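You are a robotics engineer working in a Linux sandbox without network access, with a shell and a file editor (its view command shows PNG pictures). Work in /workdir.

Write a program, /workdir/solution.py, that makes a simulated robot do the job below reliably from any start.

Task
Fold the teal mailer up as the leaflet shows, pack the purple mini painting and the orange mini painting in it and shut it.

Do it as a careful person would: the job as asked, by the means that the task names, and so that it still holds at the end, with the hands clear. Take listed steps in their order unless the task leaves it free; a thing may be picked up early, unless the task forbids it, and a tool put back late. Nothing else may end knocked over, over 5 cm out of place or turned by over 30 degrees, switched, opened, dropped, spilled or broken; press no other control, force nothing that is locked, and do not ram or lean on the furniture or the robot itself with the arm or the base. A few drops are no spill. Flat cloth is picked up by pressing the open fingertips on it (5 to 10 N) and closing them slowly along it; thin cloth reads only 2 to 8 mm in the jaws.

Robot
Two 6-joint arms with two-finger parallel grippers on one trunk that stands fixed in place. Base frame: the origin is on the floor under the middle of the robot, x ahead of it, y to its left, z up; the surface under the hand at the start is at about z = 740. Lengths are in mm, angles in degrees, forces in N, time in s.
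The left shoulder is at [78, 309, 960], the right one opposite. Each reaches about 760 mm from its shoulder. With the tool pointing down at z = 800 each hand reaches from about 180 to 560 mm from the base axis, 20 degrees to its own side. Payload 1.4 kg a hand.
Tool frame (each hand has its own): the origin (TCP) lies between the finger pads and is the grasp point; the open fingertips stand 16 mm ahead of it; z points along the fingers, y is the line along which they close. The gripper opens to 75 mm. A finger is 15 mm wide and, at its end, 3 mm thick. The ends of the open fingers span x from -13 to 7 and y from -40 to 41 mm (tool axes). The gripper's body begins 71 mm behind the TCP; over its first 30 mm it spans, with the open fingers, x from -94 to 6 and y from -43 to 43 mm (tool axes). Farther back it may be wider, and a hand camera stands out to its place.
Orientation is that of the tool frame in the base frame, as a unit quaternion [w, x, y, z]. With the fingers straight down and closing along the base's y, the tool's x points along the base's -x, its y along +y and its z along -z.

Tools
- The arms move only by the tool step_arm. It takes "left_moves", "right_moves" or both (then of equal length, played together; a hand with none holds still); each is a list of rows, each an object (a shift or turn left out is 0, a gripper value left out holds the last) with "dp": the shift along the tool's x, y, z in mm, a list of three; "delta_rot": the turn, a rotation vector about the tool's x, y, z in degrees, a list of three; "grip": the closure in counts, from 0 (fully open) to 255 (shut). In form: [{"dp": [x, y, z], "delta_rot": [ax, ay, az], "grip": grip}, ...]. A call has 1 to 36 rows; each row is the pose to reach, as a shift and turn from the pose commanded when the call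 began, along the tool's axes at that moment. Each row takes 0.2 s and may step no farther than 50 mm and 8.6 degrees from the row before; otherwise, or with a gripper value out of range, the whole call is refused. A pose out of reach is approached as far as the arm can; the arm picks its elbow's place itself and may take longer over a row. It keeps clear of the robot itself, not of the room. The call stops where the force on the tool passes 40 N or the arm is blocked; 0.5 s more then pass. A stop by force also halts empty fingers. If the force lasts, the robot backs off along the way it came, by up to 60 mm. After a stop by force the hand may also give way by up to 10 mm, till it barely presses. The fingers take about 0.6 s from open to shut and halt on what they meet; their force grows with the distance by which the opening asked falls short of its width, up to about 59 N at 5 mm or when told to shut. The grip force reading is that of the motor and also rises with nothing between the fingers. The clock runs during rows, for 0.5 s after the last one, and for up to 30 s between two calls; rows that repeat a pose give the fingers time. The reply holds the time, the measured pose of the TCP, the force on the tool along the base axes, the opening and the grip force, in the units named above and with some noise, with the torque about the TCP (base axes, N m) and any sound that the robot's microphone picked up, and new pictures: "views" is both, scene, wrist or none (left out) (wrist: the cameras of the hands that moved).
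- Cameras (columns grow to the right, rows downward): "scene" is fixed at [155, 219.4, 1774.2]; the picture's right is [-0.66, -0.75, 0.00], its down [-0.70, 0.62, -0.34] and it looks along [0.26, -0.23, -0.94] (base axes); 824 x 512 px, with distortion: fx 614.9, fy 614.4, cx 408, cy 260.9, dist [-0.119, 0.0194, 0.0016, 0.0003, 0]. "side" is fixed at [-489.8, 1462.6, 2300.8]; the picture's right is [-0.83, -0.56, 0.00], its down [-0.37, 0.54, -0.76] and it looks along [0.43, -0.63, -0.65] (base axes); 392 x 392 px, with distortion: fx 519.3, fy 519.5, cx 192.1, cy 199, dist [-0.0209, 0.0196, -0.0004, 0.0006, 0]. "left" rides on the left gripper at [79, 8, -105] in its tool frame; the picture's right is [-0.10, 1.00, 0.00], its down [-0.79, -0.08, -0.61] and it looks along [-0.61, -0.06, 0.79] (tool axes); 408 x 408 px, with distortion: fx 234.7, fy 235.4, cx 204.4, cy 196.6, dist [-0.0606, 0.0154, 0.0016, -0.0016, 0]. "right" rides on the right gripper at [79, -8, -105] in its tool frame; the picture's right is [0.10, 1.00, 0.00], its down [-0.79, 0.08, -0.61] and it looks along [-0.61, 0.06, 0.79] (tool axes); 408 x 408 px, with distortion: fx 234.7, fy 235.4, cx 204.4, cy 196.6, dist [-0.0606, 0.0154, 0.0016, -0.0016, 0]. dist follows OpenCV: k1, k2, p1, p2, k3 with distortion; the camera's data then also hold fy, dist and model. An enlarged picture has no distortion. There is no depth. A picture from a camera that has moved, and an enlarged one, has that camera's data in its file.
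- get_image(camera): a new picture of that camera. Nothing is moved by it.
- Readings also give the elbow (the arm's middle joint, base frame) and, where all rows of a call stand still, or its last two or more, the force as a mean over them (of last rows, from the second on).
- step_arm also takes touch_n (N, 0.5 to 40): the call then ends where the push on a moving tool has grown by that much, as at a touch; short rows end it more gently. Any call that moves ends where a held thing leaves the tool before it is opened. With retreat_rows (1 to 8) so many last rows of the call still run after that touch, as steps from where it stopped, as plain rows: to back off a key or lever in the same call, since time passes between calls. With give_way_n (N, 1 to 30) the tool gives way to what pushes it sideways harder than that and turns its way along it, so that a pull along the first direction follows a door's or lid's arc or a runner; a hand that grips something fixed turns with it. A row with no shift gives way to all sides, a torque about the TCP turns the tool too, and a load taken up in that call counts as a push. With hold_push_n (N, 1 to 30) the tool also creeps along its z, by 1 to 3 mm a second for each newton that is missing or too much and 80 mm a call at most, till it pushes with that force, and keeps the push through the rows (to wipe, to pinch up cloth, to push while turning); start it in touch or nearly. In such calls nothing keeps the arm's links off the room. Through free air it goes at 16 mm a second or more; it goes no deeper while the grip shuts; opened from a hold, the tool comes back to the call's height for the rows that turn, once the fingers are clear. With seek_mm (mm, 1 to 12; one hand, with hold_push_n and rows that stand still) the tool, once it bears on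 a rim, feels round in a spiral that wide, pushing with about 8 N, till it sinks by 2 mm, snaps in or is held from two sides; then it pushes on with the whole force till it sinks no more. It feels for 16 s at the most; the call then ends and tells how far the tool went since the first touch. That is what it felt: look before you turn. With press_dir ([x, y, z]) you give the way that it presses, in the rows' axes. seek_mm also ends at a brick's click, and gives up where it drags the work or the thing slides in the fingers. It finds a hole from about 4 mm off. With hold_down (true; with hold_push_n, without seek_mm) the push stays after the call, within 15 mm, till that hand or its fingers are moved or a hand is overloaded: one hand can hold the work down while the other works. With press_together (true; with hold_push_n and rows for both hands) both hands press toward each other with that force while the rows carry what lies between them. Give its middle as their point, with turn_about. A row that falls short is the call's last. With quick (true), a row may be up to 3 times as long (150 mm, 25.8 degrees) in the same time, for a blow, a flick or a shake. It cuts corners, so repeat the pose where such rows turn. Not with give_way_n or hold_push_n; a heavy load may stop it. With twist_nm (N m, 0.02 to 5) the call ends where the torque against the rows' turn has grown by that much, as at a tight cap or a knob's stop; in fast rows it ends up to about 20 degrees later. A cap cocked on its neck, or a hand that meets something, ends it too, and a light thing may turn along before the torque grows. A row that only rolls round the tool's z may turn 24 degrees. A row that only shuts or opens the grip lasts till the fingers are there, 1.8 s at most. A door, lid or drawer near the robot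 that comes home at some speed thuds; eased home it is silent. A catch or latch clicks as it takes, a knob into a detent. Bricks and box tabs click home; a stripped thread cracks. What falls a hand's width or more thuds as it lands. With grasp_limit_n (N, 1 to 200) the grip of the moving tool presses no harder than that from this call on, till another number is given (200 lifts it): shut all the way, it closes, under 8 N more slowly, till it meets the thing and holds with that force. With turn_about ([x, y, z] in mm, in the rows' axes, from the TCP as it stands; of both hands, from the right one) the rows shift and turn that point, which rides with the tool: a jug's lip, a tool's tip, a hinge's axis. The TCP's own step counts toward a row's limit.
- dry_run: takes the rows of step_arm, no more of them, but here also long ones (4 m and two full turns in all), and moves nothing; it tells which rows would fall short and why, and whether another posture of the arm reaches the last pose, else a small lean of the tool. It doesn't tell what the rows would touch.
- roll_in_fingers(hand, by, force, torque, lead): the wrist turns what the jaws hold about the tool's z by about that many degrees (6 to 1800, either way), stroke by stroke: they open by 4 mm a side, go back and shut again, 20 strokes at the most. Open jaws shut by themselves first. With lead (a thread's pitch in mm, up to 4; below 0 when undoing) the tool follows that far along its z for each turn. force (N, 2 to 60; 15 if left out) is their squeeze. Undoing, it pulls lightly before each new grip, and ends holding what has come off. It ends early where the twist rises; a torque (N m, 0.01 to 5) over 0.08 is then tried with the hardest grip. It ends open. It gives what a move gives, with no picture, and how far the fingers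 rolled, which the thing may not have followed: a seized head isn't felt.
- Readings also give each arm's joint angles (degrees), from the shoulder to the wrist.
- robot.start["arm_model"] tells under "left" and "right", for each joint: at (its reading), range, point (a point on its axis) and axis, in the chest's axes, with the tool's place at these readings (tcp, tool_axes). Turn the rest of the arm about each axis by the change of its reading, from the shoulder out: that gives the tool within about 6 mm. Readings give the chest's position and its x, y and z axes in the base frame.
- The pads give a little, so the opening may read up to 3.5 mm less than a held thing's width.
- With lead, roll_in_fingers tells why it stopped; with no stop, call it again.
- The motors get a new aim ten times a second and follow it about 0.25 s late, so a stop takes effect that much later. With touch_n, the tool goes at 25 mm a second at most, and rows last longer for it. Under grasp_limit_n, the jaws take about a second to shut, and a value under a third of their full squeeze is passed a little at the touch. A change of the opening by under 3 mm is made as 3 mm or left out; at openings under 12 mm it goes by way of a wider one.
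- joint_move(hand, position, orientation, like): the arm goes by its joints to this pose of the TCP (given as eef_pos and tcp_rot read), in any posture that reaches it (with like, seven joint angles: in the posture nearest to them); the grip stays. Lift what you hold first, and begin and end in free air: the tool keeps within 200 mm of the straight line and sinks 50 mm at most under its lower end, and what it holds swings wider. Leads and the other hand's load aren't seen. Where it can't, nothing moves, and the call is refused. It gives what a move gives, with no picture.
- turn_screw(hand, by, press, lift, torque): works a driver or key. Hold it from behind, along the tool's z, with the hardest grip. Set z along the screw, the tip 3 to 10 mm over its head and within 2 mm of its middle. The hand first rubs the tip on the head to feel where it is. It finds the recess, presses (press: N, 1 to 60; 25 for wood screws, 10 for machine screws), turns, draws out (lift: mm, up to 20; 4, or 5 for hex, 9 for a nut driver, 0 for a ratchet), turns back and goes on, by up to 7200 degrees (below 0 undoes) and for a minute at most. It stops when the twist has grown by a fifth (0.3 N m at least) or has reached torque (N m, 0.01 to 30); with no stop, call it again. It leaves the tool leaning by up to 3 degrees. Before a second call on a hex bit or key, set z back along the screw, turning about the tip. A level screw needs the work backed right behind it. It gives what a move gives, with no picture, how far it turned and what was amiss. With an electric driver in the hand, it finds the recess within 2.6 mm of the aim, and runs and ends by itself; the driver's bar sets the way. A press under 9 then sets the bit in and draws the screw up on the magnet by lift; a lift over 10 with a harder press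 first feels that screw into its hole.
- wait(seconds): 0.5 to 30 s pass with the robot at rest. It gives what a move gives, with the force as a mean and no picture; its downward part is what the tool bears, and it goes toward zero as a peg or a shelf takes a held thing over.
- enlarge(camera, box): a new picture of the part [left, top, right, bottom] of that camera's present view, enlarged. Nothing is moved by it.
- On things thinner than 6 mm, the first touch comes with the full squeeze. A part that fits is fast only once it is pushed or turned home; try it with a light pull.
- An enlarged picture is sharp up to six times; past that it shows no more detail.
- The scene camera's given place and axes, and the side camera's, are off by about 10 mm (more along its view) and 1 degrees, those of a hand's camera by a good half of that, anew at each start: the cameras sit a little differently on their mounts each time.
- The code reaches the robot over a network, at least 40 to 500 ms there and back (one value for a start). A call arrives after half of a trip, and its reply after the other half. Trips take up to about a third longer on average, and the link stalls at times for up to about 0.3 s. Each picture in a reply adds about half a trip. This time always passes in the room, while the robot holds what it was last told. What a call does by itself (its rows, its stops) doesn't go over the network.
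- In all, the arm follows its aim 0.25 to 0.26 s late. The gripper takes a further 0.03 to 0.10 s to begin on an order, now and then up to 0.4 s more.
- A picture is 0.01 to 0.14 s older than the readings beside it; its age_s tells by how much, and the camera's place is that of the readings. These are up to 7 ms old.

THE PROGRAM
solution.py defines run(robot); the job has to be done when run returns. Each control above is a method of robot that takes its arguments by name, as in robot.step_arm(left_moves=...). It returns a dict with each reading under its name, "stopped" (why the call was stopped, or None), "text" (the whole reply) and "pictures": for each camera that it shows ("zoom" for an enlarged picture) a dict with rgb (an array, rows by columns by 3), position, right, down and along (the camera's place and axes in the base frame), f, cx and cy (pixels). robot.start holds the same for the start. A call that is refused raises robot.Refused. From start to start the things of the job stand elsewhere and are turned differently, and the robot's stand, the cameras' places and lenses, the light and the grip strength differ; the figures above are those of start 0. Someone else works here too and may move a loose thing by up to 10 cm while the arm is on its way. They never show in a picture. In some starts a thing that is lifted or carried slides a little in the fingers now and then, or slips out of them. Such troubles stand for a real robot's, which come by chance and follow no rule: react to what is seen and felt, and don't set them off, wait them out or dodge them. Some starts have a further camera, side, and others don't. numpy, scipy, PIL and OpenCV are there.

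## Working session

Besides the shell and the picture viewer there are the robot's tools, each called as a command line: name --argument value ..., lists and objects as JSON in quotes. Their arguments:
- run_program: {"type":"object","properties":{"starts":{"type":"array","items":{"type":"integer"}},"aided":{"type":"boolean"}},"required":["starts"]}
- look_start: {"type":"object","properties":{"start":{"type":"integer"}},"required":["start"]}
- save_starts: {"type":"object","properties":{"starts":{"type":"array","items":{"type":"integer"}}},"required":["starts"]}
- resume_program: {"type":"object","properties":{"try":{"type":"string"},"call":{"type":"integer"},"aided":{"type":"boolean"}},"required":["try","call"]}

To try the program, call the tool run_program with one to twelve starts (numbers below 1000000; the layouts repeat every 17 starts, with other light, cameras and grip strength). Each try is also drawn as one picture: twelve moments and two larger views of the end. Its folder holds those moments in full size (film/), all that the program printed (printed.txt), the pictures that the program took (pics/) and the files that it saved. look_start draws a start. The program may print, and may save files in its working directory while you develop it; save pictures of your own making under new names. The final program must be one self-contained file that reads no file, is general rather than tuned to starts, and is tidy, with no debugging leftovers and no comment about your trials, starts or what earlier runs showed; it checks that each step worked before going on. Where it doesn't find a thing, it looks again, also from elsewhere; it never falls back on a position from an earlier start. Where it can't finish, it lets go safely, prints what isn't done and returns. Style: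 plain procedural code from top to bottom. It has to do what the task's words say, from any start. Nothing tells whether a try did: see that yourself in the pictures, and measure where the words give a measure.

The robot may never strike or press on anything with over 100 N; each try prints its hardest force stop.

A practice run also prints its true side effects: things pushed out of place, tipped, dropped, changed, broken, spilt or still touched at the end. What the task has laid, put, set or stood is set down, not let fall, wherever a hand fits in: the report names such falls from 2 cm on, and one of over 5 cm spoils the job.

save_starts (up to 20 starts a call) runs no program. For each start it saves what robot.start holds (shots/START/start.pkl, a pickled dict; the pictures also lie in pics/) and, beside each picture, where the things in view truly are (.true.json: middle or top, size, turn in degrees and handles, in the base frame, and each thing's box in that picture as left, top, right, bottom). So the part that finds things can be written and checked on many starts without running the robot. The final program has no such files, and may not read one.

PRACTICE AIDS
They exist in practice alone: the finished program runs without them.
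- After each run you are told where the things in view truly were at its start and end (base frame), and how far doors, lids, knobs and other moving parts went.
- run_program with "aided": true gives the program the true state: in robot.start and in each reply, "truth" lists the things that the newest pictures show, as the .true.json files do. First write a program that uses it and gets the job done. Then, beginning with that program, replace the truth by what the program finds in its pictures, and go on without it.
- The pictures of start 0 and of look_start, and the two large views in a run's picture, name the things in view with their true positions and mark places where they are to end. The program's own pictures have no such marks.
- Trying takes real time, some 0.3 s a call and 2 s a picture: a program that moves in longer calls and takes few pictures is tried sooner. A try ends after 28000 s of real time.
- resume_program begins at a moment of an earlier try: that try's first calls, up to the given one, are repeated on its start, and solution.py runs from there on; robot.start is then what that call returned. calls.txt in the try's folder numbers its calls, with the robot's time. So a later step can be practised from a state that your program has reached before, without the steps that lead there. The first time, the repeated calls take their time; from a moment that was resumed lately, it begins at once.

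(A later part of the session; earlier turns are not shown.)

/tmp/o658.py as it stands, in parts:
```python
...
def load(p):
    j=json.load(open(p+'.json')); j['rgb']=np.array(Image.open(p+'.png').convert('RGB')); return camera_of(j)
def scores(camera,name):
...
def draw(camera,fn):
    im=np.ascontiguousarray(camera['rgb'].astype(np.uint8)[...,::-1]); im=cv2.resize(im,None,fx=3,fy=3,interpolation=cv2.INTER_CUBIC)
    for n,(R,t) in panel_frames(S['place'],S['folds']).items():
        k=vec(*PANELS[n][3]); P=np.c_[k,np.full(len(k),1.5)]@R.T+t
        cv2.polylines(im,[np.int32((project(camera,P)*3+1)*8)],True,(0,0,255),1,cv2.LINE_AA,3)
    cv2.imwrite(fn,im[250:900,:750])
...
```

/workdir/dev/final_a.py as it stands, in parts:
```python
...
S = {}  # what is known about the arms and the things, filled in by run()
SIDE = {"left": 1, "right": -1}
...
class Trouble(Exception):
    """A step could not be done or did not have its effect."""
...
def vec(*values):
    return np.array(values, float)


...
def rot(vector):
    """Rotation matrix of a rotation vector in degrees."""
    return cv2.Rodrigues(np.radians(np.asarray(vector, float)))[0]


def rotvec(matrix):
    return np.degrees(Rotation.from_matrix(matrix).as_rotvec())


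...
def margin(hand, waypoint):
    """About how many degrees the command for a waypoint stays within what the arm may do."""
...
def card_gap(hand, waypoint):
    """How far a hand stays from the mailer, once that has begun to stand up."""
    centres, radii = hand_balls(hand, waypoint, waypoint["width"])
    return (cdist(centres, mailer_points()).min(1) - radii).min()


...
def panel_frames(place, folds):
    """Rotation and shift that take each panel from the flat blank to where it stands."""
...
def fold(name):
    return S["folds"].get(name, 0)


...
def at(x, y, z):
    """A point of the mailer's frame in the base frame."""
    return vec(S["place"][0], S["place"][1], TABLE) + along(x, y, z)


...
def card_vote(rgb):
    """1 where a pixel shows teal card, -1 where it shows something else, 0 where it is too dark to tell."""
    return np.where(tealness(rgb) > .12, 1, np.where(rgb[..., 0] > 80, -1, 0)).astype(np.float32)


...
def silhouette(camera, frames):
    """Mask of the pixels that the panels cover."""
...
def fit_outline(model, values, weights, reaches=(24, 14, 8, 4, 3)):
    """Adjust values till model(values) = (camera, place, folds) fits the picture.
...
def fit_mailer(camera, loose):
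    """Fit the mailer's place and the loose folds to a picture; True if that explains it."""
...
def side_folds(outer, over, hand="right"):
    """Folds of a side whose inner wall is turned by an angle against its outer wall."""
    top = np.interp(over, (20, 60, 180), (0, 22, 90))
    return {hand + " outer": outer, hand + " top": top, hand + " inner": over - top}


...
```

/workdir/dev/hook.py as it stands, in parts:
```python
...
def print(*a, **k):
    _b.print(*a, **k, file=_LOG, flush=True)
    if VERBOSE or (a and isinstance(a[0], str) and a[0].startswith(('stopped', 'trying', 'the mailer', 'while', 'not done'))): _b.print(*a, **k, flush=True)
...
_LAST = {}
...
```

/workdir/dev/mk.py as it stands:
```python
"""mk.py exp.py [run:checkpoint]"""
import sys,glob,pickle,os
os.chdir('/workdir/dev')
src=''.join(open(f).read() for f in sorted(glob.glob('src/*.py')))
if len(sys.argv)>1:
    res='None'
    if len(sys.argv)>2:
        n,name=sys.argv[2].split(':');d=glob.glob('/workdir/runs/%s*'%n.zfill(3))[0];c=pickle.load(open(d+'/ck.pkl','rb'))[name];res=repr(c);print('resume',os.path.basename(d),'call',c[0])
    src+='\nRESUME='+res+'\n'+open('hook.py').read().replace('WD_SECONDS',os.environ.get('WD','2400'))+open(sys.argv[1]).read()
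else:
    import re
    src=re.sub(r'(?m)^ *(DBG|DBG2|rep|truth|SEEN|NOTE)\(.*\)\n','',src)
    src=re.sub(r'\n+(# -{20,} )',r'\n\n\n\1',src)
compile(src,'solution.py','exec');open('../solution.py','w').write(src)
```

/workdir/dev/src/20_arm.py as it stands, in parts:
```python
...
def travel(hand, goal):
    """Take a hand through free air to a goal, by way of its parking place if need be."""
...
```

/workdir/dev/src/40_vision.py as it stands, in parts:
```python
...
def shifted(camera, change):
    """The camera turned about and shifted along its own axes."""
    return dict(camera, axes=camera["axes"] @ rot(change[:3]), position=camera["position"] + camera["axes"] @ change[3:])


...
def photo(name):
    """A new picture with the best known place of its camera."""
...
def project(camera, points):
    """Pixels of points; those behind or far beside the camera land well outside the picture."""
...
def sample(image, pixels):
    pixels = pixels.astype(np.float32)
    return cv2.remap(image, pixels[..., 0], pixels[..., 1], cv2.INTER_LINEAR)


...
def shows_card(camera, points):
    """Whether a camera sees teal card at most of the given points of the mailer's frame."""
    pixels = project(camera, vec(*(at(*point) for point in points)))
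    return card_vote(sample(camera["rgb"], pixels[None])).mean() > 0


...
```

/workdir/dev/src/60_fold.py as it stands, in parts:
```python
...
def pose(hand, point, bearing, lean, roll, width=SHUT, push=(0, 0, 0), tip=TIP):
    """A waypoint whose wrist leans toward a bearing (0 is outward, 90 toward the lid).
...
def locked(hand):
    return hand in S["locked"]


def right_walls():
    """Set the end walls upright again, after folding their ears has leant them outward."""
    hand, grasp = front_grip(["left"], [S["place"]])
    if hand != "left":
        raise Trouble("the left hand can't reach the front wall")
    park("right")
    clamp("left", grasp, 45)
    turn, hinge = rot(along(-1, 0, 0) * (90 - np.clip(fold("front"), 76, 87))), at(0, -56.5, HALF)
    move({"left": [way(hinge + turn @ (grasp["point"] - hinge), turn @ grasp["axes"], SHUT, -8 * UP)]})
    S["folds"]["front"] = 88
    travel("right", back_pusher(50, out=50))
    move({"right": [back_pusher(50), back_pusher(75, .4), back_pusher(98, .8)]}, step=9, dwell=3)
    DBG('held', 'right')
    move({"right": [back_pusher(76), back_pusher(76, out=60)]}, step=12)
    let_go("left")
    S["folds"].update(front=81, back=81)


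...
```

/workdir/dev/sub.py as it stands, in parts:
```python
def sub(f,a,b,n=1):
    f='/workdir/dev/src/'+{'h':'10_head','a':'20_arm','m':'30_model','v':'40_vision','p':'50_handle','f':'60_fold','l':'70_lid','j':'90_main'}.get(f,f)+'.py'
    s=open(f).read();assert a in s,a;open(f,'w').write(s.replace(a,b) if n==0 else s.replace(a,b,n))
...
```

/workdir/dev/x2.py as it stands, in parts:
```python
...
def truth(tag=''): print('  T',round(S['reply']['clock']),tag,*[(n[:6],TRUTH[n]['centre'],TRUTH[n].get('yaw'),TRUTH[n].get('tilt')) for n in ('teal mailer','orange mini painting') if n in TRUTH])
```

```bash
cd /workdir/dev; cat > /tmp/hy.py <<'EOF'
import sys, glob, pickle, numpy as np
sys.path.insert(0,'/workdir/dev'); sys.path.insert(0,'/tmp')
from final_a import *
from multiprocessing import Pool
np.set_printoptions(precision=1,suppress=True,linewidth=200)
def cases():
    for f in sorted(glob.glob('/workdir/runs/*/loc*.pkl')):
        if int(f.split('/')[-2][:3])<85: continue
        try: d=pickle.load(open(f,'rb'))
        except Exception: continue
        for name in d['loose']:
            if name.endswith('outer'): yield f,name
def one(a):
    f,name=a; d=pickle.load(open(f,'rb')); c=dict(d['cam'],rgb=d['cam']['rgb'].astype(np.float32)); hand=name.split()[0]
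    votes=card_vote(c['rgb']); out=[]
    for o,v in ((90,180),(48,110)):
        folds=dict(d['before'][1],**side_folds(o,v,hand))
        p,_,agree,share=fit_outline(lambda v:(c,v,folds),d['before'][0],vec(.1,.1,.2))
        out.append((agree,round(share,2),int(votes[silhouette(c,panel_frames(p,folds))>0].sum()),p-d['after'][0]))
    rng=np.random.default_rng(1); ms=[]
    for k in range(8):
        S['place']=d['before'][0]+rng.normal(0,1,3)*(5,5,1.5); S['folds']=dict(d['before'][1],**side_folds(90,180,hand))
        ok=fit_mailer(c,[name]); ms.append(int(fold(name)) if ok else -1)
    return f.split('runs/')[1][:-4],hand[0],d['truth'].get(name+' wall'),out[0][0],out[1][0],out[0][2]-out[1][2],out[0][3],out[1][3],ms
if __name__=='__main__':
    with Pool(4) as p:
        for r in p.map(one,list(cases())): print(*r)
EOF
nproc; time python3 /tmp/hy.py; sed -n 634,683p ../solution.py | grep -v '^$'
```

```text
2
094_start40/loc003 r 89.6 108 119 399 [ 0.3 -0.1  0.1] [ 1.2  4.3 -0.2] [89, 89, 89, 89, 89, -1, 89, 89]
094_start40/loc005 l 89.6 236 164 668 [-0.1 -0.  -0. ] [-0.3 -7.9  0.7] [91, 91, 91, 91, 91, 91, 91, 91]
095_start26/loc001 r 50.3 56 84 739 [ 0.3 -6.7  0.5] [-0.3  2.   0. ] [-1, -1, -1, -1, -1, -1, -1, -1]
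095_start26/loc003 r 50.6 48 89 -427 [ 2.8 -5.3  0.8] [0.6 0.4 0.1] [-1, -1, -1, -1, -1, -1, -1, -1]
095_start26/loc005 r 50.5 84 106 -686 [-1.4  0.1  0.2] [-1.3  0.2  0.6] [48, 48, 48, 48, 48, 48, 48, 48]
095_start26/loc006 r 50.6 70 96 -467 [ 3.3 -4.6  1.2] [0.3 0.4 0.1] [-1, -1, -1, -1, -1, -1, -1, -1]
095_start26/loc008 r 50.5 88 114 -765 [-0.4  0.7 -0.2] [-0.1  1.1 -0. ] [47, 47, 47, 47, 47, 47, 47, 47]
095_start26/loc009 r 50.9 67 97 -369 [ 3.6 -3.5  1.5] [0.  1.1 0.1] [-1, -1, -1, -1, -1, -1, -1, -1]
095_start26/loc011 r 50.7 83 107 -660 [-0.1 -0.3 -0.1] [-0.  -0.1  0. ] [47, 47, 47, 47, 47, 47, 47, 47]
095_start26/loc013 r 45.1 61 64 -1047 [ 3.7 -3.3  1.6] [ 0.2 -4.9 -0.2] [-1, -1, -1, -1, -1, -1, -1, -1]
097_start26/loc001 r 50.3 59 81 738 [ 0.2 -6.6  0.7] [-0.6  1.6  0. ] [-1, -1, -1, -1, -1, -1, -1, -1]
099_start58/loc029 r 89.6 126 110 671 [-0.7  0.1 -0.3] [0.2 0.6 0. ] [110, 110, 110, 110, 110, 110, 110, 98]
099_start58/loc031 l 89.6 173 177 494 [ 0.1 -0.2  0. ] [ 1.6 -5.  -0. ] [110, 110, 110, 110, 110, 110, 110, 110]
099_start59/loc033 r 89.6 200 179 467 [-0.3  0.2 -0.2] [1.7 6.6 0. ] [110, 110, 110, 110, 110, 110, 110, 110]
099_start59/loc035 l 89.6 247 196 290 [-0.2 -0.1  0.1] [ 0.5 -4.7  0.4] [98, 98, 98, 98, 98, 98, 98, 98]
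099_start61/loc029 r 89.5 138 119 594 [-0.3  0.5 -0.2] [2.5 7.3 0.4] [96, 96, 96, 96, 96, 96, 95, 96]
099_start61/loc031 l 89.6 208 147 216 [-0.3 -0.1  0.2] [ 2.5 -3.   1.9] [97, 96, 96, 96, 96, 96, 96, 96]
099_start63/loc031 r 89.5 200 160 308 [ 0. -0. -0.] [2.3 5.9 0.3] [90, 90, 90, 90, 90, 90, 90, 90]
099_start63/loc033 l 89.6 254 136 145 [-0.1 -0.1  0. ] [ 1.3 -5.4  0.3] [95, 93, 94, 95, 93, 95, 93, 95]
099_start64/loc027 r 89.6 153 128 525 [0.1 0.2 0. ] [1.3 5.3 0.1] [110, 110, 110, 110, 110, 110, 110, 110]
099_start64/loc029 l 89.6 196 143 343 [-0.2 -0.1  0. ] [ 2.9 -4.5  1.2] [92, 92, 92, 92, 92, 92, 92, 92]
099_start65/loc027 r 89.6 122 92 763 [-0.6  0.4 -0.2] [-0.2  0.5 -0.1] [98, 110, 98, 98, 110, 98, 110, 98]
099_start65/loc029 l 89.6 280 168 66 [-0.1  0.   0. ] [ 1.2 -6.8  0.8] [91, 91, 91, 91, 91, 91, 91, 91]
099_start66/loc025 r 89.6 115 130 572 [-1.   0.9 -0.6] [ 1.   6.7 -0.3] [100, 100, 100, 100, 100, 100, 100, 100]
099_start66/loc028 l 89.6 215 138 907 [-1.1 -0.2  0.6] [ 1.1 -1.8 -0.1] [98, 99, 99, 99, 99, 98, 99, 98]
099_start67/loc036 r 89.6 204 182 344 [-0.1  0.1 -0.1] [2.3 6.1 0.3] [92, 92, 92, 92, 92, 92, 92, 92]
099_start67/loc038 l 89.6 225 146 424 [-0.2 -0.3  0.1] [ 1.5 -4.7 -0.1] [92, 92, 92, 92, 93, 92, 92, 92]
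099_start68/loc027 r 89.6 199 169 396 [-0.1  0.1 -0.1] [2.  5.3 0.3] [93, 93, 93, 93, 93, 93, 93, 93]
099_start68/loc029 l 89.6 224 129 402 [-0.2 -0.2  0. ] [ 1.6 -5.7 -0. ] [96, 97, 96, 96, 97, 96, 97, 97]
099_start69/loc029 r 89.5 184 193 421 [-0.7  0.2 -0.4] [1.7 6.  0.2] [97, 97, 97, 97, 97, 98, 97, 97]
099_start69/loc031 l 89.6 246 146 314 [-0.2 -0.   0. ] [ 2.7 -4.2  1.6] [92, 92, 92, 92, 92, 92, 92, 92]
101_start70/loc033 r 89.6 140 133 431 [-0.2  0.2 -0.1] [ 0.3  1.  -0. ] [94, 93, 94, 94, 94, 94, 93, 94]
101_start70/loc035 l 89.6 222 114 571 [-0.  -0.1  0. ] [ 2.  -6.4  0.1] [91, 91, 91, 91, 91, 91, 91, 91]
101_start71/loc027 r 89.6 244 230 114 [-0.  0.  0.] [ 0.7  5.7 -0.1] [91, 91, 91, 91, 91, 91, 91, 91]
101_start71/loc029 l 89.6 268 202 360 [-0.2 -0.   0.1] [ 0.9 -5.2  0.2] [93, 93, 93, 93, 93, 93, 93, 93]
101_start72/loc033 r 89.6 122 101 480 [-1.3  0.4 -0.7] [ 0.6  4.3 -0.3] [110, 110, 110, 110, 110, 110, 100, 110]
101_start72/loc035 l 89.6 221 118 271 [-0.1  0.   0. ] [ 3.1 -6.4  1.7] [92, 92, 92, 92, 92, 92, 92, 92]
101_start73/loc027 r 89.6 191 179 337 [-0.4  0.3 -0.1] [ 0.7  7.  -0.4] [94, 93, 93, 93, 93, 94, 94, 94]
101_start73/loc029 l 89.6 237 139 518 [-0.2 -0.1  0. ] [ 0.2 -6.8 -0.2] [92, 92, 92, 92, 92, 92, 92, 92]
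101_start74/loc035 r 89.6 180 176 149 [-1.2  0.  -0.5] [-0.3  5.2 -0.4] [94, 94, 94, 94, 95, 95, 94, 94]
101_start74/loc037 l 89.6 206 172 155 [-0.  -0.1 -0. ] [ 1.4 -4.5  0.2] [92, 92, 92, 92, 92, 92, 92, 92]
101_start77/loc029 r 89.6 174 154 417 [-0.   0.2 -0. ] [ 0.3  0.7 -0. ] [92, 92, 92, 92, 92, 92, 92, 92]
101_start77/loc031 l 89.6 234 178 162 [-0. -0.  0.] [ 1.3 -5.4  0.2] [91, 91, 91, 91, 91, 91, 91, 91]
101_start79/loc025 r 89.6 192 182 407 [-0.2  0.2 -0.1] [1.5 5.1 0.2] [95, 95, 95, 95, 95, 95, 95, 95]
101_start79/loc027 l 89.6 229 129 381 [-0.2 -0.1  0.1] [ 1.5 -5.6  0. ] [96, 96, 96, 96, 96, 96, 96, 96]
101_start84/loc034 r 89.5 160 149 393 [-0.3  0.2 -0.1] [ 0.2  1.  -0.1] [95, 95, 95, 95, 95, 95, 95, 95]
101_start84/loc036 l 89.6 232 137 308 [-0.  0.  0.] [ 1.6 -6.9  0.2] [91, 91, 91, 91, 91, 91, 91, 91]
def sample(image, pixels):
    pixels = pixels.astype(np.float32)
    return cv2.remap(image, pixels[..., 0], pixels[..., 1], cv2.INTER_LINEAR)
def tealness(rgb):
    return (rgb[..., 1] - rgb[..., 0]) / (rgb[..., 1] + rgb[..., 0] + 20)
def card_vote(rgb):
    """1 where a pixel shows teal card, -1 where it shows something else, 0 where it is too dark to tell."""
    return np.where(tealness(rgb) > .12, 1, np.where(rgb[..., 0] > 80, -1, 0)).astype(np.float32)
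def table_grid(centre, reach, cell, height=0):
    """Points of a level plane as a picture whose rows go along x and whose columns go along y."""
    steps = np.arange(-reach, reach + 1, cell)
    x, y = np.meshgrid(centre[0] + steps, centre[1] + steps, indexing="ij")
    return np.stack([x, y, np.full(x.shape, TABLE + height)], -1)
def silhouette(camera, frames):
    """Mask of the pixels that the panels cover."""
    mask = np.zeros(camera["rgb"].shape[:2], np.uint8)
    for name, (axes, shift) in frames.items():
        corners = vec(*PANELS[name][3])
        steps = np.linspace(corners, np.roll(corners, -1, 0), 4, endpoint=False, axis=1).reshape(-1, 2)
        for z in (0, 2 * HALF):
            pixels = project(camera, np.c_[steps, np.full(len(steps), z)] @ axes.T + shift)
            cv2.fillPoly(mask, [np.round(pixels * 8).astype(np.int32)], 255, shift=3)
    return mask
def search_mailer(camera, place, folds, reach, turns):
    """The place within reach of a guess, and among the given turns, where the mailer's shape fits best."""
    cell, size = 5, 300
    seen = card_vote(sample(camera["rgb"], project(camera, table_grid(place, size + reach, cell, 3))))
    above = dict(camera, rgb=np.zeros((400, 400)), axes=DOWN, focal=vec(1, 1) * .5 * (camera["position"][2] - TABLE),
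                 centre=vec(200, 200) + .5 * (place[:2] - camera["position"][:2]) * (1, -1), dist=[0] * 5)
    pixels = project(above, table_grid(place, size, cell, 3))
    best = -np.inf, place
    for turn in turns:
        shape = sample(silhouette(above, panel_frames(place + (0, 0, turn), folds)), pixels) / np.float32(255)
        score = cv2.matchTemplate(seen, 1.5 * shape - .5 * cv2.dilate(shape, np.ones((9, 9))), cv2.TM_CCORR)
        i, j = np.unravel_index(score.argmax(), score.shape)
        best = max(best, (score[i, j] / shape.sum(), place + (i * cell - reach, j * cell - reach, turn)),
                   key=lambda pair: pair[0])
    return best
real	1m54.915s
user	3m46.267s
sys	0m0.465s
```

```bash
cd /workdir/dev; cat > /tmp/hy2.py <<'EOF'
import sys
sys.path.insert(0,'/tmp')
from hy import *
def one(a):
    f,name=a; d=pickle.load(open(f,'rb')); c=dict(d['cam'],rgb=d['cam']['rgb'].astype(np.float32)); hand=name.split()[0]
    S['place']=d['before'][0].copy(); S['folds']=dict(d['before'][1],**side_folds(90,180,hand))
    if not fit_mailer(c,[name]): S['place']=fit_outline(lambda v:(c,v,S['folds']),d['before'][0],vec(.1,.1,.2))[0]
    s=''
    for x in range(80,136,3):
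        px=project(c,vec(*(at(-SIDE[hand]*x,y,0) for y in range(-30,31,10))))
        m=card_vote(sample(c['rgb'],px[None])).mean(); s+='#' if m>.5 else '+' if m>0 else '-' if m>-.5 else '.'
    return f.split('runs/')[1][:-4],hand[0],d['truth'].get(name+' wall'),s
if __name__=='__main__':
    with Pool(2) as p:
        for r in p.map(one,list(cases())): print(*r)
EOF
python3 /tmp/hy2.py | awk '{print $2,$3,$4}' | sort | uniq -c
cat > /tmp/o2.py <<'EOF'
import sys; sys.path.insert(0,'/tmp')
from o658 import *
P='/workdir/runs/105_start108/pics/'
c=load(P+'658_right')
base={'front':88,'back':90,'right front ear':90,'right back ear':90,'left front ear':90,'left back ear':90,**side_folds(90,180,'right')}
best=None
for d in [(-10,-20,0),(0,-25,0),(-20,-25,0),(-10,-10,0),(0,0,0)]:
    p=vec(395,50,-90)+d
    m=lambda v:(shifted(c,np.r_[v[5:8],0,0,v[8]]),v[:3],dict(base,**{'lid':v[3],'right wing':v[4]}))
    v,_,agree,share=fit_outline(m,np.r_[p,0,0,0,0,0,0],np.r_[.02,.02,.05,.05,.05,.1,.1,.1,.05])
    print(v,agree,share)
    if best is None or agree>best[0]: best=agree,v
cam,S['place'],S['folds']=m(best[1]); draw(cam,'/tmp/d658.png'); p0=S['place'].copy()
rng=np.random.default_rng(0)
for k in range(12):
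    S['folds']=dict(base); S['place']=p0+rng.normal(0,1,3)*(4,4,1)
    ok=fit_mailer(cam,['right outer']); s=''
    for x in range(80,136,3):
        px=project(cam,vec(*(at(x,y,0) for y in range(-30,31,10))))
        mm=card_vote(sample(cam['rgb'],px[None])).mean(); s+='#' if mm>.5 else '+' if mm>0 else '-' if mm>-.5 else '.'
    print(ok,S['place']-p0,fold('right outer'),s)
EOF
python3 /tmp/o2.py
```

```text
      8 l 89.6 ###-...............
     11 l 89.6 ###................
      1 r 45.1 ########-----------
      1 r 50.3 ###+------------...
      1 r 50.3 ###--------------..
      2 r 50.5 ######-------------
      1 r 50.6 #####-------------.
      1 r 50.6 ####-------------..
      1 r 50.7 ######-------------
      1 r 50.9 #####+------------.
      1 r 89.5 ###-----...........
      1 r 89.5 ###----............
      2 r 89.5 ###---.............
      4 r 89.6 ###-----...........
      3 r 89.6 ###----............
      6 r 89.6 ###---.............
      1 r 89.6 ###--..............
      1 r 89.6 ###-...............
[377.4  17.  -91.2   0.5  -8.7   2.8   1.2   2.1  -6.3] 221 0.6616766467065869
[381.6  16.1 -92.    0.5  -8.7   2.9   0.5   2.6  -6.2] 223 0.6617210682492581
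[373.6  18.3 -90.3   0.6  -8.7   2.7   1.8   1.5  -5.9] 223 0.6757575757575758
[377.1  17.2 -91.1   0.6  -8.7   2.8   1.3   2.   -6.1] 222 0.6666666666666666
[380.5  16.1 -91.9   0.4  -8.8   2.8   0.7   2.6  -6.5] 223 0.6636904761904762
True [-0.3 -0.2  0.3] 92.0 ###----............
True [-0.3 -0.2  0.3] 92.0 ###----............
True [-0.2 -0.2  0.3] 92.0 ###----............
True [-0.2 -0.2  0.3] 92.0 ###----............
True [-0.2 -0.2  0.3] 92.0 ###----............
True [-0.3 -0.1  0.2] 91.0 ###----............
True [-0.3 -0.2  0.3] 92.0 ###----............
True [-0.2 -0.2  0.3] 92.0 ###----............
True [-0.3 -0.2  0.3] 92.0 ###----............
True [-0.3 -0.2  0.2] 91.0 ###----............
True [-0.2 -0.2  0.3] 92.0 ###----............
True [-0.3 -0.1  0.2] 91.0 ###----............
```

```bash
cd /workdir; grep -n "joint_move" runs/105_start117/calls.txt; n=$(grep -n joint_move runs/105_start117/calls.txt | head -1 | cut -d: -f1); awk -v n=$n 'NR>n-50 && NR<n+6 {printf "%s:%s%s ", $1, $2, ($4=="step_arm"?"":"["$4"]")}' runs/105_start117/calls.txt; echo; ls runs/105_start117/pics | grep png | tr '\n' ' ' | cut -c700-2400; echo; grep -c get_image runs/105_start117/calls.txt; grep get_image runs/105_start117/calls.txt | awk '{printf "%s ",$1}'
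```

```text
309:309 568.1 s joint_move
310:310 569.0 s joint_move
260:468.7 261:472.5 262:473.4 263:474.3 264:475.1 265:476.6 266:478.1 267:482.5 268:482.6[get_image] 269:485.9 270:486.0[get_image] 271:487.5 272:488.4 273:489.2 274:490.2 275:492.7 276:493.8 277:494.9 278:495.8 279:499.8 280:505.5 281:507.8 282:514.6 283:525.2[wait] 284:527.6 285:531.1 286:532.8 287:534.4 288:534.6[get_image] 289:538.4 290:538.5[get_image] 291:540.0 292:540.9 293:541.7 294:542.6 295:545.1 296:546.1 297:547.2 298:548.1 299:552.1 300:553.5 301:554.4 302:555.9 303:557.5 304:558.4 305:559.6 306:561.5 307:565.9 308:567.2 309:568.1[joint_move] 310:569.0[joint_move] 311:574.9 312:575.0[get_image] 313:578.4 314:578.6[get_image] 
g 296_right.png 298_right.png 310_right.png 312_right.png 332_right.png 334_right.png 357_right.png 359_right.png 378_right.png 423_right.png 425_right.png 435_right.png 464_right.png 466_right.png 508_right.png 511_left.png 552_left.png 556_right.png 570_right.png 627_right.png 630_left.png 683_left.png 686_right.png 697_right.png 699_scene.png 700_right.png 702_right.png 719_right.png 722_right.png 724_right.png 726_scene.png 727_right.png 729_right.png 744_right.png 747_right.png 749_right.png 760_right.png 806_right.png 809_left.png 837_left.png 841_right.png 842_right.png 868_right.png 869_right.png 880_right.png 881_right.png 

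93
3 4 5 7 9 11 13 15 17 19 21 23 26 28 30 32 34 36 38 40 42 46 47 48 49 50 51 53 67 68 69 70 72 86 87 90 113 116 141 144 167 169 171 188 190 204 223 255 257 268 270 288 290 312 314 331 374 376 386 413 415 455 458 498 501 515 570 573 624 627 638 640 641 643 660 663 665 667 668 670 685 688 690 701 745 748 776 779 780 806 807 818 819 
```

```bash
cd /workdir/dev; cp -r src src_bak_1900; python3 mk.py; md5sum ../solution.py final_a.py; echo 'LAST = 9' > x9.py; WD=20000 python3 mk.py x9.py; grep -n "def lock_side" -A20 src/90_main.py
```

```text
050b834321fd8a96c04df1f5640be160  ../solution.py
050b834321fd8a96c04df1f5640be160  final_a.py
113:def lock_side(hand):
114-    """Roll one side over its ears till its tabs have clicked and it is seen to stand."""
115-    outer = hand + " outer"
116-    for _ in range(5):
117-        look(hand, *([] if S["locked"] else ["front", "back"]), *([outer] if outer in S["folds"] else []))
118-        if fold(outer) > 70:
119-            S["folds"].update(side_folds(90, 180, hand))
120-            if locked(hand):
121-                return
122-        elif fold(hand + " inner") > 45:
123-            S["folds"].update(side_folds(fold(outer), 107, hand))
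124-            S["locked"].discard(hand)
125-        shift_mailer(folding_place())
126-        if not S["locked"] and min(fold("front"), fold("back")) < 77 and fold(outer) <= 70:
127-            right_walls()
128-            look(hand, "front", "back")
129-        roll_side(hand)
130-    raise Trouble("the %s side would not lock" % hand)
131-
132-
133-def pack_painting(colour):
```

run_program --starts '[108]' --aided true

```text
start 108: the program ran to its end; ended at 1190 s after 573 calls; force stops 0; side effects: none; picture: runs/106_start108/film.png
truly, at the start (base frame, mm): teal mailer middle [454.0, 139.0, 741.0], turned 49.0 degrees; purple mini painting middle [551.0, -137.0, 749.0], turned 64.0 degrees; teal mailer inside top [451.0, 141.0, 743.0], turned 49.0 degrees; orange mini painting middle [407.0, -123.0, 749.0], turned 76.0 degrees; teal mailer left back ear middle [317.0, 113.0, 741.0], turned to 0.0 degrees (shut 90.0, open 0.0); teal mailer left lid wing middle [257.0, 178.0, 741.0], turned to 0.0 degrees (shut 90.0, open 0.0); teal mailer left inner wall middle [330.0, -4.0, 741.0], turned to 0.0 degrees (shut 90.0, open 0.0); teal mailer back wall middle [388.0, 197.0, 741.0], turned to -0.0 degrees (shut 90.0, open 0.0); teal mailer left outer wall middle [375.0, 48.0, 741.0], turned to -0.0 degrees (shut 90.0, open 0.0); teal mailer left wall top middle [352.0, 22.0, 741.0], turned to 0.0 degrees (shut 90.0, open 0.0); teal mailer lid middle [323.0, 253.0, 741.0], turned to -0.0 degrees (shut 90.0, open 0.0); teal mailer left front ear middle [447.0, -1.0, 741.0], turned to -0.0 degrees (shut 90.0, open 0.0); teal mailer tuck flap middle [260.0, 308.0, 741.0], turned to -0.0 degrees (shut 90.0, open 0.0); teal mailer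 right back ear middle [461.0, 279.0, 741.0], turned to 0.0 degrees (shut 90.0, open 0.0); teal mailer right lid wing middle [388.0, 329.0, 741.0], turned to 0.0 degrees (shut 90.0, open 0.0); teal mailer front wall middle [520.0, 81.0, 741.0], turned to 0.0 degrees (shut 90.0, open 0.0)
truly, at the end (base frame, mm): teal mailer middle [379.0, 28.0, 741.0], turned -90.0 degrees; purple mini painting middle [331.0, -332.0, 749.0], turned 0.0 degrees; teal mailer inside top [383.0, 28.0, 743.0], turned -90.0 degrees; orange mini painting middle [526.0, -331.0, 749.0], turned 0.0 degrees; teal mailer right lid wing middle [437.0, -72.0, 860.0], turned to -6.2 degrees (shut 90.0, open 0.0); teal mailer right wall top middle [379.0, -57.0, 804.0], turned to 93.0 degrees (shut 90.0, open 0.0); teal mailer right front ear middle [347.0, -57.0, 773.0], turned to 89.5 degrees (shut 90.0, open 0.0); teal mailer right outer wall middle [379.0, -60.0, 773.0], turned to 89.6 degrees (shut 90.0, open 0.0); teal mailer right inner wall middle [379.0, -53.0, 773.0], turned to 86.4 degrees (shut 90.0, open 0.0); teal mailer right back ear middle [411.0, -57.0, 772.0], turned to 89.5 degrees (shut 90.0, open 0.0); teal mailer tuck flap middle [433.0, 28.0, 942.0], turned to -0.4 degrees (shut 90.0, open 0.0); teal mailer lid middle [435.0, 28.0, 859.0], turned to 1.1 degrees (shut 90.0, open 0.0); teal mailer front wall middle [322.0, 29.0, 773.0], turned to 88.0 degrees (shut 90.0, open 0.0); teal mailer left lid wing middle [434.0, 129.0, 860.0], turned to 0.6 degrees (shut 90.0, open 0.0); teal mailer left inner wall middle [379.0, 218.0, 743.0], turned to -0.0 degrees (shut 90.0, open 0.0); teal mailer back wall middle [436.0, 28.0, 773.0], turned to 90.0 degrees (shut 90.0, open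 0.0)
truly, parts that move: teal mailer left back ear turns from 90 (shut) to 0 (open) degrees: 0 at the start, -5 to 161.1 on the way, 93.7 at the end; teal mailer left lid wing turns from 90 (shut) to 0 (open) degrees: 0 at the start, 0 to 0.6 on the way, 0.6 at the end; teal mailer left inner wall turns from 90 (shut) to 0 (open) degrees: 0 at the start, 0 to 0 on the way, -0 at the end; teal mailer back wall turns from 90 (shut) to 0 (open) degrees: -0 at the start, -0.4 to 124.7 on the way, 90 at the end; teal mailer left outer wall turns from 90 (shut) to 0 (open) degrees: -0 at the start, -0.1 to 6.4 on the way, 6.4 at the end; teal mailer left wall top turns from 90 (shut) to 0 (open) degrees: 0 at the start, 0 to 2.5 on the way, 1.2 at the end; teal mailer lid turns from 90 (shut) to 0 (open) degrees: -0 at the start, -3.5 to 11 on the way, 1.1 at the end; teal mailer left front ear turns from 90 (shut) to 0 (open) degrees: -0 at the start, -13.4 to 163.2 on the way, 95.1 at the end
the mailer is folded, packed and shut
```

```bash
cd /workdir; cp dev/final_a.py solution.py; d=$(ls -d runs/106_*); awk '/===== folding the left ears/{p=1} p' $d/log.txt | cut -c1-260 | head -50; ls $d | grep loc | tail -4
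```

```text
===== folding the left ears in real 829 cpu 41 
  see [367.8  25.5 -90. ] {'front': 71, 'back': 60}
  T1037 seen box [378.0, 25.0, 742.0] -90.0 0 BW=60 FW=70 LBE=94 LFE=95 RBE=90 RFE=90 RLW=-6
   t1065 r [ 89.4  48.1 117.6] e[ 0.3  3.  -0.9] o0.0/38.2
  T1065 held box [377.0, 25.0, 744.0] -90.0 3 BW=92 FW=92 LBE=94 LFE=95 L=4 RBE=90 RFE=90
  see [367.3  26.5 -90.1] {'front': 86, 'back': 79}
  T1084 seen box [377.0, 25.0, 741.0] -90.0 0 BW=80 FW=84 LBE=94 LFE=95 RBE=90 RFE=90 RLW=-6
   t1106 l [-79.6  67.6 153.4] e[-0.8  0.6 -1.6] o2.4/29.7
  T1106 tipped box [376.0, 27.0, 752.0] -90.0 7 BW=85 FW=84 LBE=94 LFE=95 LOW=6 RBE=90 RFE=90 RLW=-6
[46:F0.8 e-1,-0,-0][58:F0.8 e-0,0,0][70:F0.9 e1,2,-1][81:F0.9 e0,2,1][93:F0.9 e-0,-1,1][105:F1.3 e0,-4,-0][117:F1.2 e-1,-1,-0][128:F1.6 e3,-2,-4][140:F2.0 e4,-0,-4][152:F2.3 e2,1,-1]   t1127 r [ 60.5 -13.8  90.7] e[ 2.4  1.2 -1. ] o57.6/0.0
  T1127 passed box [377.0, 26.0, 741.0] -90.0 0 BW=84 FW=84 LBE=94 LFE=95 LOW=6 RBE=102 RFE=101 RIW=11 RLW=-6 ROW=91 RWTp=46
[164:F1.3 e1,2,1][176:F1.3 e2,2,-0][188:F1.5 e-2,2,2][200:F1.6 e-1,1,2][212:F1.4 e-2,1,4][224:F1.6 e-1,2,2][236:F1.6 e1,1,1][247:F1.7 e-2,2,2][259:F1.8 e-1,0,2]   t1142 r [ 66.5 -10.   25.9] e[-0.8  0.1  1.7] o26.2/0.4
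  T1142 rolled box [377.0, 26.0, 741.0] -90.0 0 BW=88 FW=86 LBE=94 LFE=95 LOW=6 L=6 RBE=89 RFE=89 RIW=65 RLW=-6 ROW=89 RWTp=96
   t1149 r [87.2 -9.1 25.2] e[ 2.2 -1.1  4.2] o9.4/25.5
  T1149 squeezed box [377.0, 26.0, 741.0] -90.0 0 BW=89 FW=84 LBE=94 LFE=95 LOW=6 L=6 RBE=90 RFE=90 RIW=108 RLW=-6 ROW=90 RWTp=73
  >> heard: click, click
   t1151 r [80.9 -6.7 24.1] e[-7.4  1.3  3.1] o14.6/49.9
  T1151 rocked box [382.0, 33.0, 742.0] -91.0 0 BW=89 FW=84 LBE=94 LFE=95 LOW=6 L=7 RBE=90 RFE=90 RIW=93 RLW=-6 ROW=90 RWTp=87
   t1169 r [ 79.1 -19.2  66.9] e[-2.7 -3.7 -0.1] o0.0/38.5
  T1169 pressed 19 box [381.0, 28.0, 741.0] -90.0 0 BW=90 FW=88 LBE=94 LFE=95 LOW=6 L=5 RBE=90 RFE=90 RIW=86 RLW=-6 ROW=90 RWTp=94
  T1180 rest box [379.0, 28.0, 741.0] -90.0 0 BW=90 FW=88 LBE=94 LFE=95 LOW=6 RBE=90 RFE=90 RIW=86 RLW=-6 ROW=90 RWTp=93
  see [371.4  30.1 -89.5] {'right outer': 94}
  T1190 seen box [379.0, 28.0, 741.0] -90.0 0 BW=90 FW=88 LBE=94 LFE=95 LOW=6 RBE=90 RFE=90 RIW=86 RLW=-6 ROW=90 RWTp=93
== ck s9 573 t1190
===== locking the right side real 1043 cpu 45 
the mailer is folded, packed and shut
loc028.pkl
loc029.pkl
loc030.pkl
loc031.pkl
```

```bash
cd /workdir/dev; cat > /tmp/o3.py <<'EOF'
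import sys; sys.path.insert(0,'/tmp')
from o658 import *
R=glob.glob('/workdir/runs/106_*')[0]
d=pickle.load(open(R+'/loc031.pkl','rb')); cal=d['cam']; print(d['before'],d['after'][0])
last=sorted(glob.glob(R+'/pics/*_right.png'))[-1][:-4]; raw=load(last); print(last, raw['position'], cal['position'])
ch=np.r_[rotvec(raw['axes'].T@cal['axes']),(cal['position']-raw['position'])@raw['axes']]; print('change',ch)
c0=load('/workdir/runs/105_start108/pics/658_right'); print(c0['position'])
c=shifted(c0,ch); base=d['before'][1]
rng=np.random.default_rng(0)
S['folds']=dict(base); S['place']=d['before'][0].copy(); print(fit_mailer(c,['right outer']),S['place'],fold('right outer'))
bad=None
for k in range(40):
    S['folds']=dict(base); dd=rng.normal(0,1,3)*(5,5,1); S['place']=d['before'][0]+dd
    cc=shifted(c,rng.normal(0,1,6)*(.3,.3,.3,1.5,1.5,1.5))
    ok=fit_mailer(cc,['right outer']); print((int(fold('right outer')) if ok else -1),end=' ')
    if ok and fold('right outer')<=70 and bad is None: bad=cc,S['place'].copy(),dict(S['folds'])
print()
if bad:
    cc,S['place'],S['folds']=bad; print(S['place']); draw(cc,'/tmp/d658.png'); s=scores(cc,'right outer'); s[:,1]-=s[:,1].max(); print(s[::4].T)
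    pickle.dump(bad,open('/tmp/bad.pkl','wb'))
pickle.dump(dict(cam=dict(c,rgb=c['rgb'].astype(np.uint8)),before=d['before'],after=d['after'],loose=['right outer'],truth=d['truth']),open('/tmp/loc658.pkl','wb'))
EOF
python3 /tmp/o3.py
```

```text
(array([367.3,  26.5, -90.1]), {'back': 90, 'right back ear': 88.0, 'front': 88, 'right front ear': 88.0, 'left back ear': 92.0, 'left front ear': 93.0, 'right outer': 90, 'right top': np.float64(90.0), 'right inner': np.float64(90.0)}) [371.4  30.1 -89.5]
/workdir/runs/106_start108/pics/630_right [ 315.  -257.3 1002.3] [ 309.8 -252.2 1007.4]
change [2.5 2.  0.8 2.9 8.3 1.6]
[ 312.5 -258.3 1002. ]
True [367.5  35.5 -89.6] 50.0
88 90 102 -1 92 96 97 96 -1 90 90 50 93 88 89 101 89 49 48 95 88 96 88 92 99 50 48 89 50 50 90 47 91 91 95 89 49 50 90 95 
[371.4  35.6 -90. ]
[[ -6.   -2.    2.    6.   10.   14.   18.   22.   26.   30.   34.   38.   42.   46.   50.   54.   58.   62.   66.   70.   74.   78.   82.   86.   90.   94.   98.  102.  106.  110. ]
 [-71.  -69.  -65.5 -62.2 -58.2 -53.5 -47.7 -42.3 -35.5 -29.  -22.3 -14.4  -7.4  -3.5  -1.9  -3.8  -3.9  -3.7  -3.4  -2.7  -2.   -1.4  -0.8  -0.1  -0.2  -0.9  -1.1  -1.3  -1.3  -1.6]
 [  1.6   1.7   1.7   1.9   2.1   2.3   2.3   2.6   2.9   3.2   3.5   4.1  19.2   5.4  42.2  17.2  24.6  24.9  24.8  26.7  25.7  26.1  27.4  31.9  30.6  25.1  21.9  19.7  18.6  17.6]]
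```

```bash
cd /workdir/dev; cat sub.py; sed -n 1191,1214p final_a.py; grep -n "def roll_side" -A36 src/60_fold.py; cat > /tmp/v.py <<'EOF'
import sys,pickle,glob; sys.path.insert(0,'/workdir/dev')
from final_a import *
np.set_printoptions(precision=1,suppress=True,linewidth=200)
for h in SIDE: S[h]=dict(zero=np.zeros(6))
for hand in SIDE:
  s=SIDE[hand]
  for X,Y,Z,b,lean,roll in ((185,-60,165,-15,15,155),(110,-50,165,-15,0,155),(100,-50,150,-15,0,165),(110,-40,150,-15,0,170),(100,-60,150,-15,5,150),(90,-70,150,-30,10,150),(110,-60,170,-15,-5,155)):
    out=[]
    for place in ((366,20,-90),(345,0,-96),(395,40,-84),(395,0,-96),(345,40,-84)):
        S['place']=vec(*place); S['folds']={'front':88,'back':90,**side_folds(50,107,hand)}
        w=pose(hand,(X,Y,Z),b,lean,roll); tcp=w['point']-w['axes']@w['tip']
        cam=dict(position=tcp+w['axes']@vec(79,8*s,-105),axes=w['axes']@np.column_stack([vec(-.1*s,1,0),vec(-.79,-.08*s,-.61),vec(-.61,-.06*s,.79)]),focal=vec(235,235),centre=vec(204,197),dist=[0]*5,rgb=np.zeros((408,408,3)))
        px=project(cam,vec(*(at(-s*118,y,38) for y in (-30,30))))
        out.append((round(margin(hand,w)),round(card_gap(hand,w))))
    print(hand,(X,Y,Z,b,lean,roll),out,'cam',rot([0,0,-S['place'][2]])@(cam['position']-at(0,0,0)),px.ravel())
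EOF
python3 /tmp/v.py
```

```text
def sub(f,a,b,n=1):
    f='/workdir/dev/src/'+{'h':'10_head','a':'20_arm','m':'30_model','v':'40_vision','p':'50_handle','f':'60_fold','l':'70_lid','j':'90_main'}.get(f,f)+'.py'
    s=open(f).read();assert a in s,a;open(f,'w').write(s.replace(a,b) if n==0 else s.replace(a,b,n))
def between(f,a,b,new):
    f='/workdir/dev/src/'+{'h':'10_head','a':'20_arm','m':'30_model','v':'40_vision','p':'50_handle','f':'60_fold','l':'70_lid','j':'90_main'}.get(f,f)+'.py'
    s=open(f).read();i=s.index(a);j=s.index(b,i+1) if b else len(s);open(f,'w').write(s[:i]+new+s[j:])
def sided(hand, x, y, z):
    """A direction of the mailer's frame, mirrored for the left hand."""
    return along(-SIDE[hand] * x, y, z)


def pose(hand, point, bearing, lean, roll, width=SHUT, push=(0, 0, 0), tip=TIP):
    """A waypoint whose wrist leans toward a bearing (0 is outward, 90 toward the lid).

    At roll 0 the hand's camera is on the upper side, at -90 on the side of lesser bearings.
    """
    toward = sided(hand, cos(bearing), sin(bearing), 0)
    axes = tool_axes(leaning(toward, lean), np.cross(UP, toward)) @ rot(-SIDE[hand] * roll * UP)
    return way(at(0, 0, 0) + sided(hand, *point), axes, width, sided(hand, *push), tip)


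def wait(seconds):
    call("wait", seconds=seconds)


def carried(waypoint, place):
    """The waypoint as it would be if the mailer stood at another place."""
    turn = rot((place[2] - S["place"][2]) * UP)
    return dict(waypoint, point=vec(*place[:2], TABLE) + turn @ (waypoint["point"] - at(0, 0, 0)), axes=turn @ waypoint["axes"])

495:def roll_side(hand):
496-    """Raise a side, roll its inner wall over the ears and lock its tabs in the base, from whatever state it is in."""
497-    holder, clicks = OTHER[hand], S["clicks"]
498-    rolled, sprung = fold(hand + " outer") > 75, fold(hand + " inner") > 45
499-    roller = side_roller(hand, 91 if sprung else 96)
500-    if rolled or sprung:
501-        entry = side_grip(hand, 76, 0, 40) if rolled else roller(152)
502-        travel(hand, dict(entry, point=entry["point"] + sided(hand, *((0, -10, 65) if rolled else (55, 0, -15)))))
503-        hold_lid(holder)
504-        move({hand: [entry], holder: [lid_holder(holder, 86, SHUT, 6)]}, step=6)
505-        DBG('entered', hand)
506-    else:
507-        raise_side(hand)
508-    move({holder: [lid_holder(holder, 90 if locked(holder) else 94, SHUT, 6)]}, step=5)
509-    if not rolled:
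510-        sweep(hand, roller, np.linspace(164, 200, 4), most=5, slack=0)
511-        S["folds"].update(side_folds(50, 107, hand))
512-        sweep(hand, roller, np.linspace(212, 259, 5), most=5, slack=0)
513-        DBG('rolled', hand)
514-    try:
515-        seat_tabs(hand)
516-        press_side(hand)
517-    finally:
518-        if S["clicks"] > clicks:
519-            S["locked"].add(hand)
520-            S["folds"].update(side_folds(90, 180, hand), front=88, back=90)
521-    let_go(holder, 85)
522-    DBG('rest')
left (185, -60, 165, -15, 15, 155) [(34, 113), (33, 113), (35, 113), (33, 113), (33, 113)] cam [-287.5  -46.3  264.7] [229.  129.3 281.2 113.4]
left (110, -50, 165, -15, 0, 155) [(24, 69), (24, 69), (24, 69), (22, 69), (26, 69)] cam [-184.4  -28.8  286. ] [220.8  96.9 282.1  79. ]
left (100, -50, 150, -15, 0, 165) [(27, 59), (27, 59), (26, 59), (24, 59), (29, 59)] cam [-177.  -42.  271.] [223.2  93.6 288.9  86.7]
left (110, -40, 150, -15, 0, 170) [(27, 42), (27, 42), (26, 42), (23, 42), (28, 42)] cam [-187.4  -38.7  271. ] [214.  106.6 276.7 105.8]
left (100, -60, 150, -15, 5, 150) [(32, 74), (32, 74), (32, 74), (30, 74), (34, 74)] cam [-182.3  -35.   265.1] [221.8  75.5 290.1  47. ]
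left (90, -70, 150, -30, 10, 150) [(38, 73), (38, 73), (38, 73), (36, 73), (35, 73)] cam [-184.4  -72.   258.3] [233.9  59.9 303.8  50.4]
left (110, -60, 170, -15, -5, 155) [(19, 76), (20, 76), (19, 76), (17, 76), (20, 76)] cam [-174.   -36.   296.3] [235.3 103.  295.5  86.3]
right (185, -60, 165, -15, 15, 155) [(36, 113), (36, 113), (34, 113), (37, 113), (35, 113)] cam [287.5 -46.3 264.7] [179.  129.3 126.8 113.4]
right (110, -50, 165, -15, 0, 155) [(23, 69), (24, 69), (19, 69), (22, 69), (23, 69)] cam [184.4 -28.8 286. ] [187.2  96.9 125.9  79. ]
right (100, -50, 150, -15, 0, 165) [(25, 59), (27, 59), (21, 59), (24, 59), (25, 59)] cam [177. -42. 271.] [184.8  93.6 119.1  86.7]
right (110, -40, 150, -15, 0, 170) [(24, 42), (27, 42), (20, 42), (24, 42), (24, 42)] cam [187.4 -38.7 271. ] [194.  106.6 131.3 105.8]
right (100, -60, 150, -15, 5, 150) [(31, 74), (33, 74), (28, 74), (31, 74), (31, 74)] cam [182.3 -35.  265.1] [186.2  75.5 117.9  47. ]
right (90, -70, 150, -30, 10, 150) [(37, 73), (35, 73), (35, 73), (37, 73), (37, 73)] cam [184.4 -72.  258.3] [174.1  59.9 104.2  50.4]
right (110, -60, 170, -15, -5, 155) [(17, 76), (19, 76), (14, 76), (16, 76), (17, 76)] cam [174.  -36.  296.3] [172.7 103.  112.5  86.3]
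```

```bash
cd /workdir/dev; python3 - <<'EOF'
from sub import *
sub('f','def right_walls():','''def sticks_out(hand):
    """Whether a rolled side has sprung back, as seen from above: from the side it would stand edge-on to the camera."""
    travel(hand, pose(hand, (100, -50, 150), -15, 0, 165))
    return shows_card(photo(hand), [(-SIDE[hand] * 104, y, 0) for y in range(-30, 31, 10)])


def right_walls():''')
sub('j','''        if fold(outer) > 70:
            S["folds"].update(side_folds(90, 180, hand))
            if locked(hand):
                return
        elif fold(hand + " inner") > 45:
            S["folds"].update(side_folds(fold(outer), 107, hand))
            S["locked"].discard(hand)
''','''        rolled = fold(hand + " inner") > 45
        if fold(outer) > 70 or (rolled and not sticks_out(hand)):
            S["folds"].update(side_folds(90, 180, hand))
            if S["clicks"]:
                S["locked"].add(hand)
                S["clicks"] = 0
                return
        elif rolled:
            S["folds"].update(side_folds(fold(outer), 107, hand))
            S["locked"].discard(hand)
            S["clicks"] = 0
''')
EOF
cat > xs.py <<'EOF'
LAST = 10
S_reset = begin
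def begin(robot):
    r = S_reset(robot); S['clicks'] = 0; return r
_scan = scan_fold
def scan_fold(camera, name):
    a = _scan(camera, name)
    if name.endswith('outer'): print('  scan', name, a); return min(a, 50.)
    return a
_seat = seat_tabs; _once = set()
def seat_tabs(hand):
    if hand not in _once: _once.add(hand); raise Trouble('of a deliberate interruption')
    _seat(hand)
_so = sticks_out
def sticks_out(hand):
    r = _so(hand); c = _LAST[hand]; s = ''
    for x in range(80, 136, 3):
        m = card_vote(sample(c['rgb'], project(c, vec(*(at(-SIDE[hand] * x, y, 0) for y in range(-30, 31, 10))))[None])).mean(); s += '#' if m > .5 else '+' if m > 0 else '-' if m > -.5 else '.'
    cv2.imwrite('so_%s_%d.png' % (hand, S['reply']['clock']), c['rgb'][..., ::-1].astype(np.uint8))
    print('  STICKS', hand, r, s); truth('sticks'); return r
EOF
WD=20000 python3 mk.py xs.py 106:s8
```

```text
resume 106_start108 call 497
```

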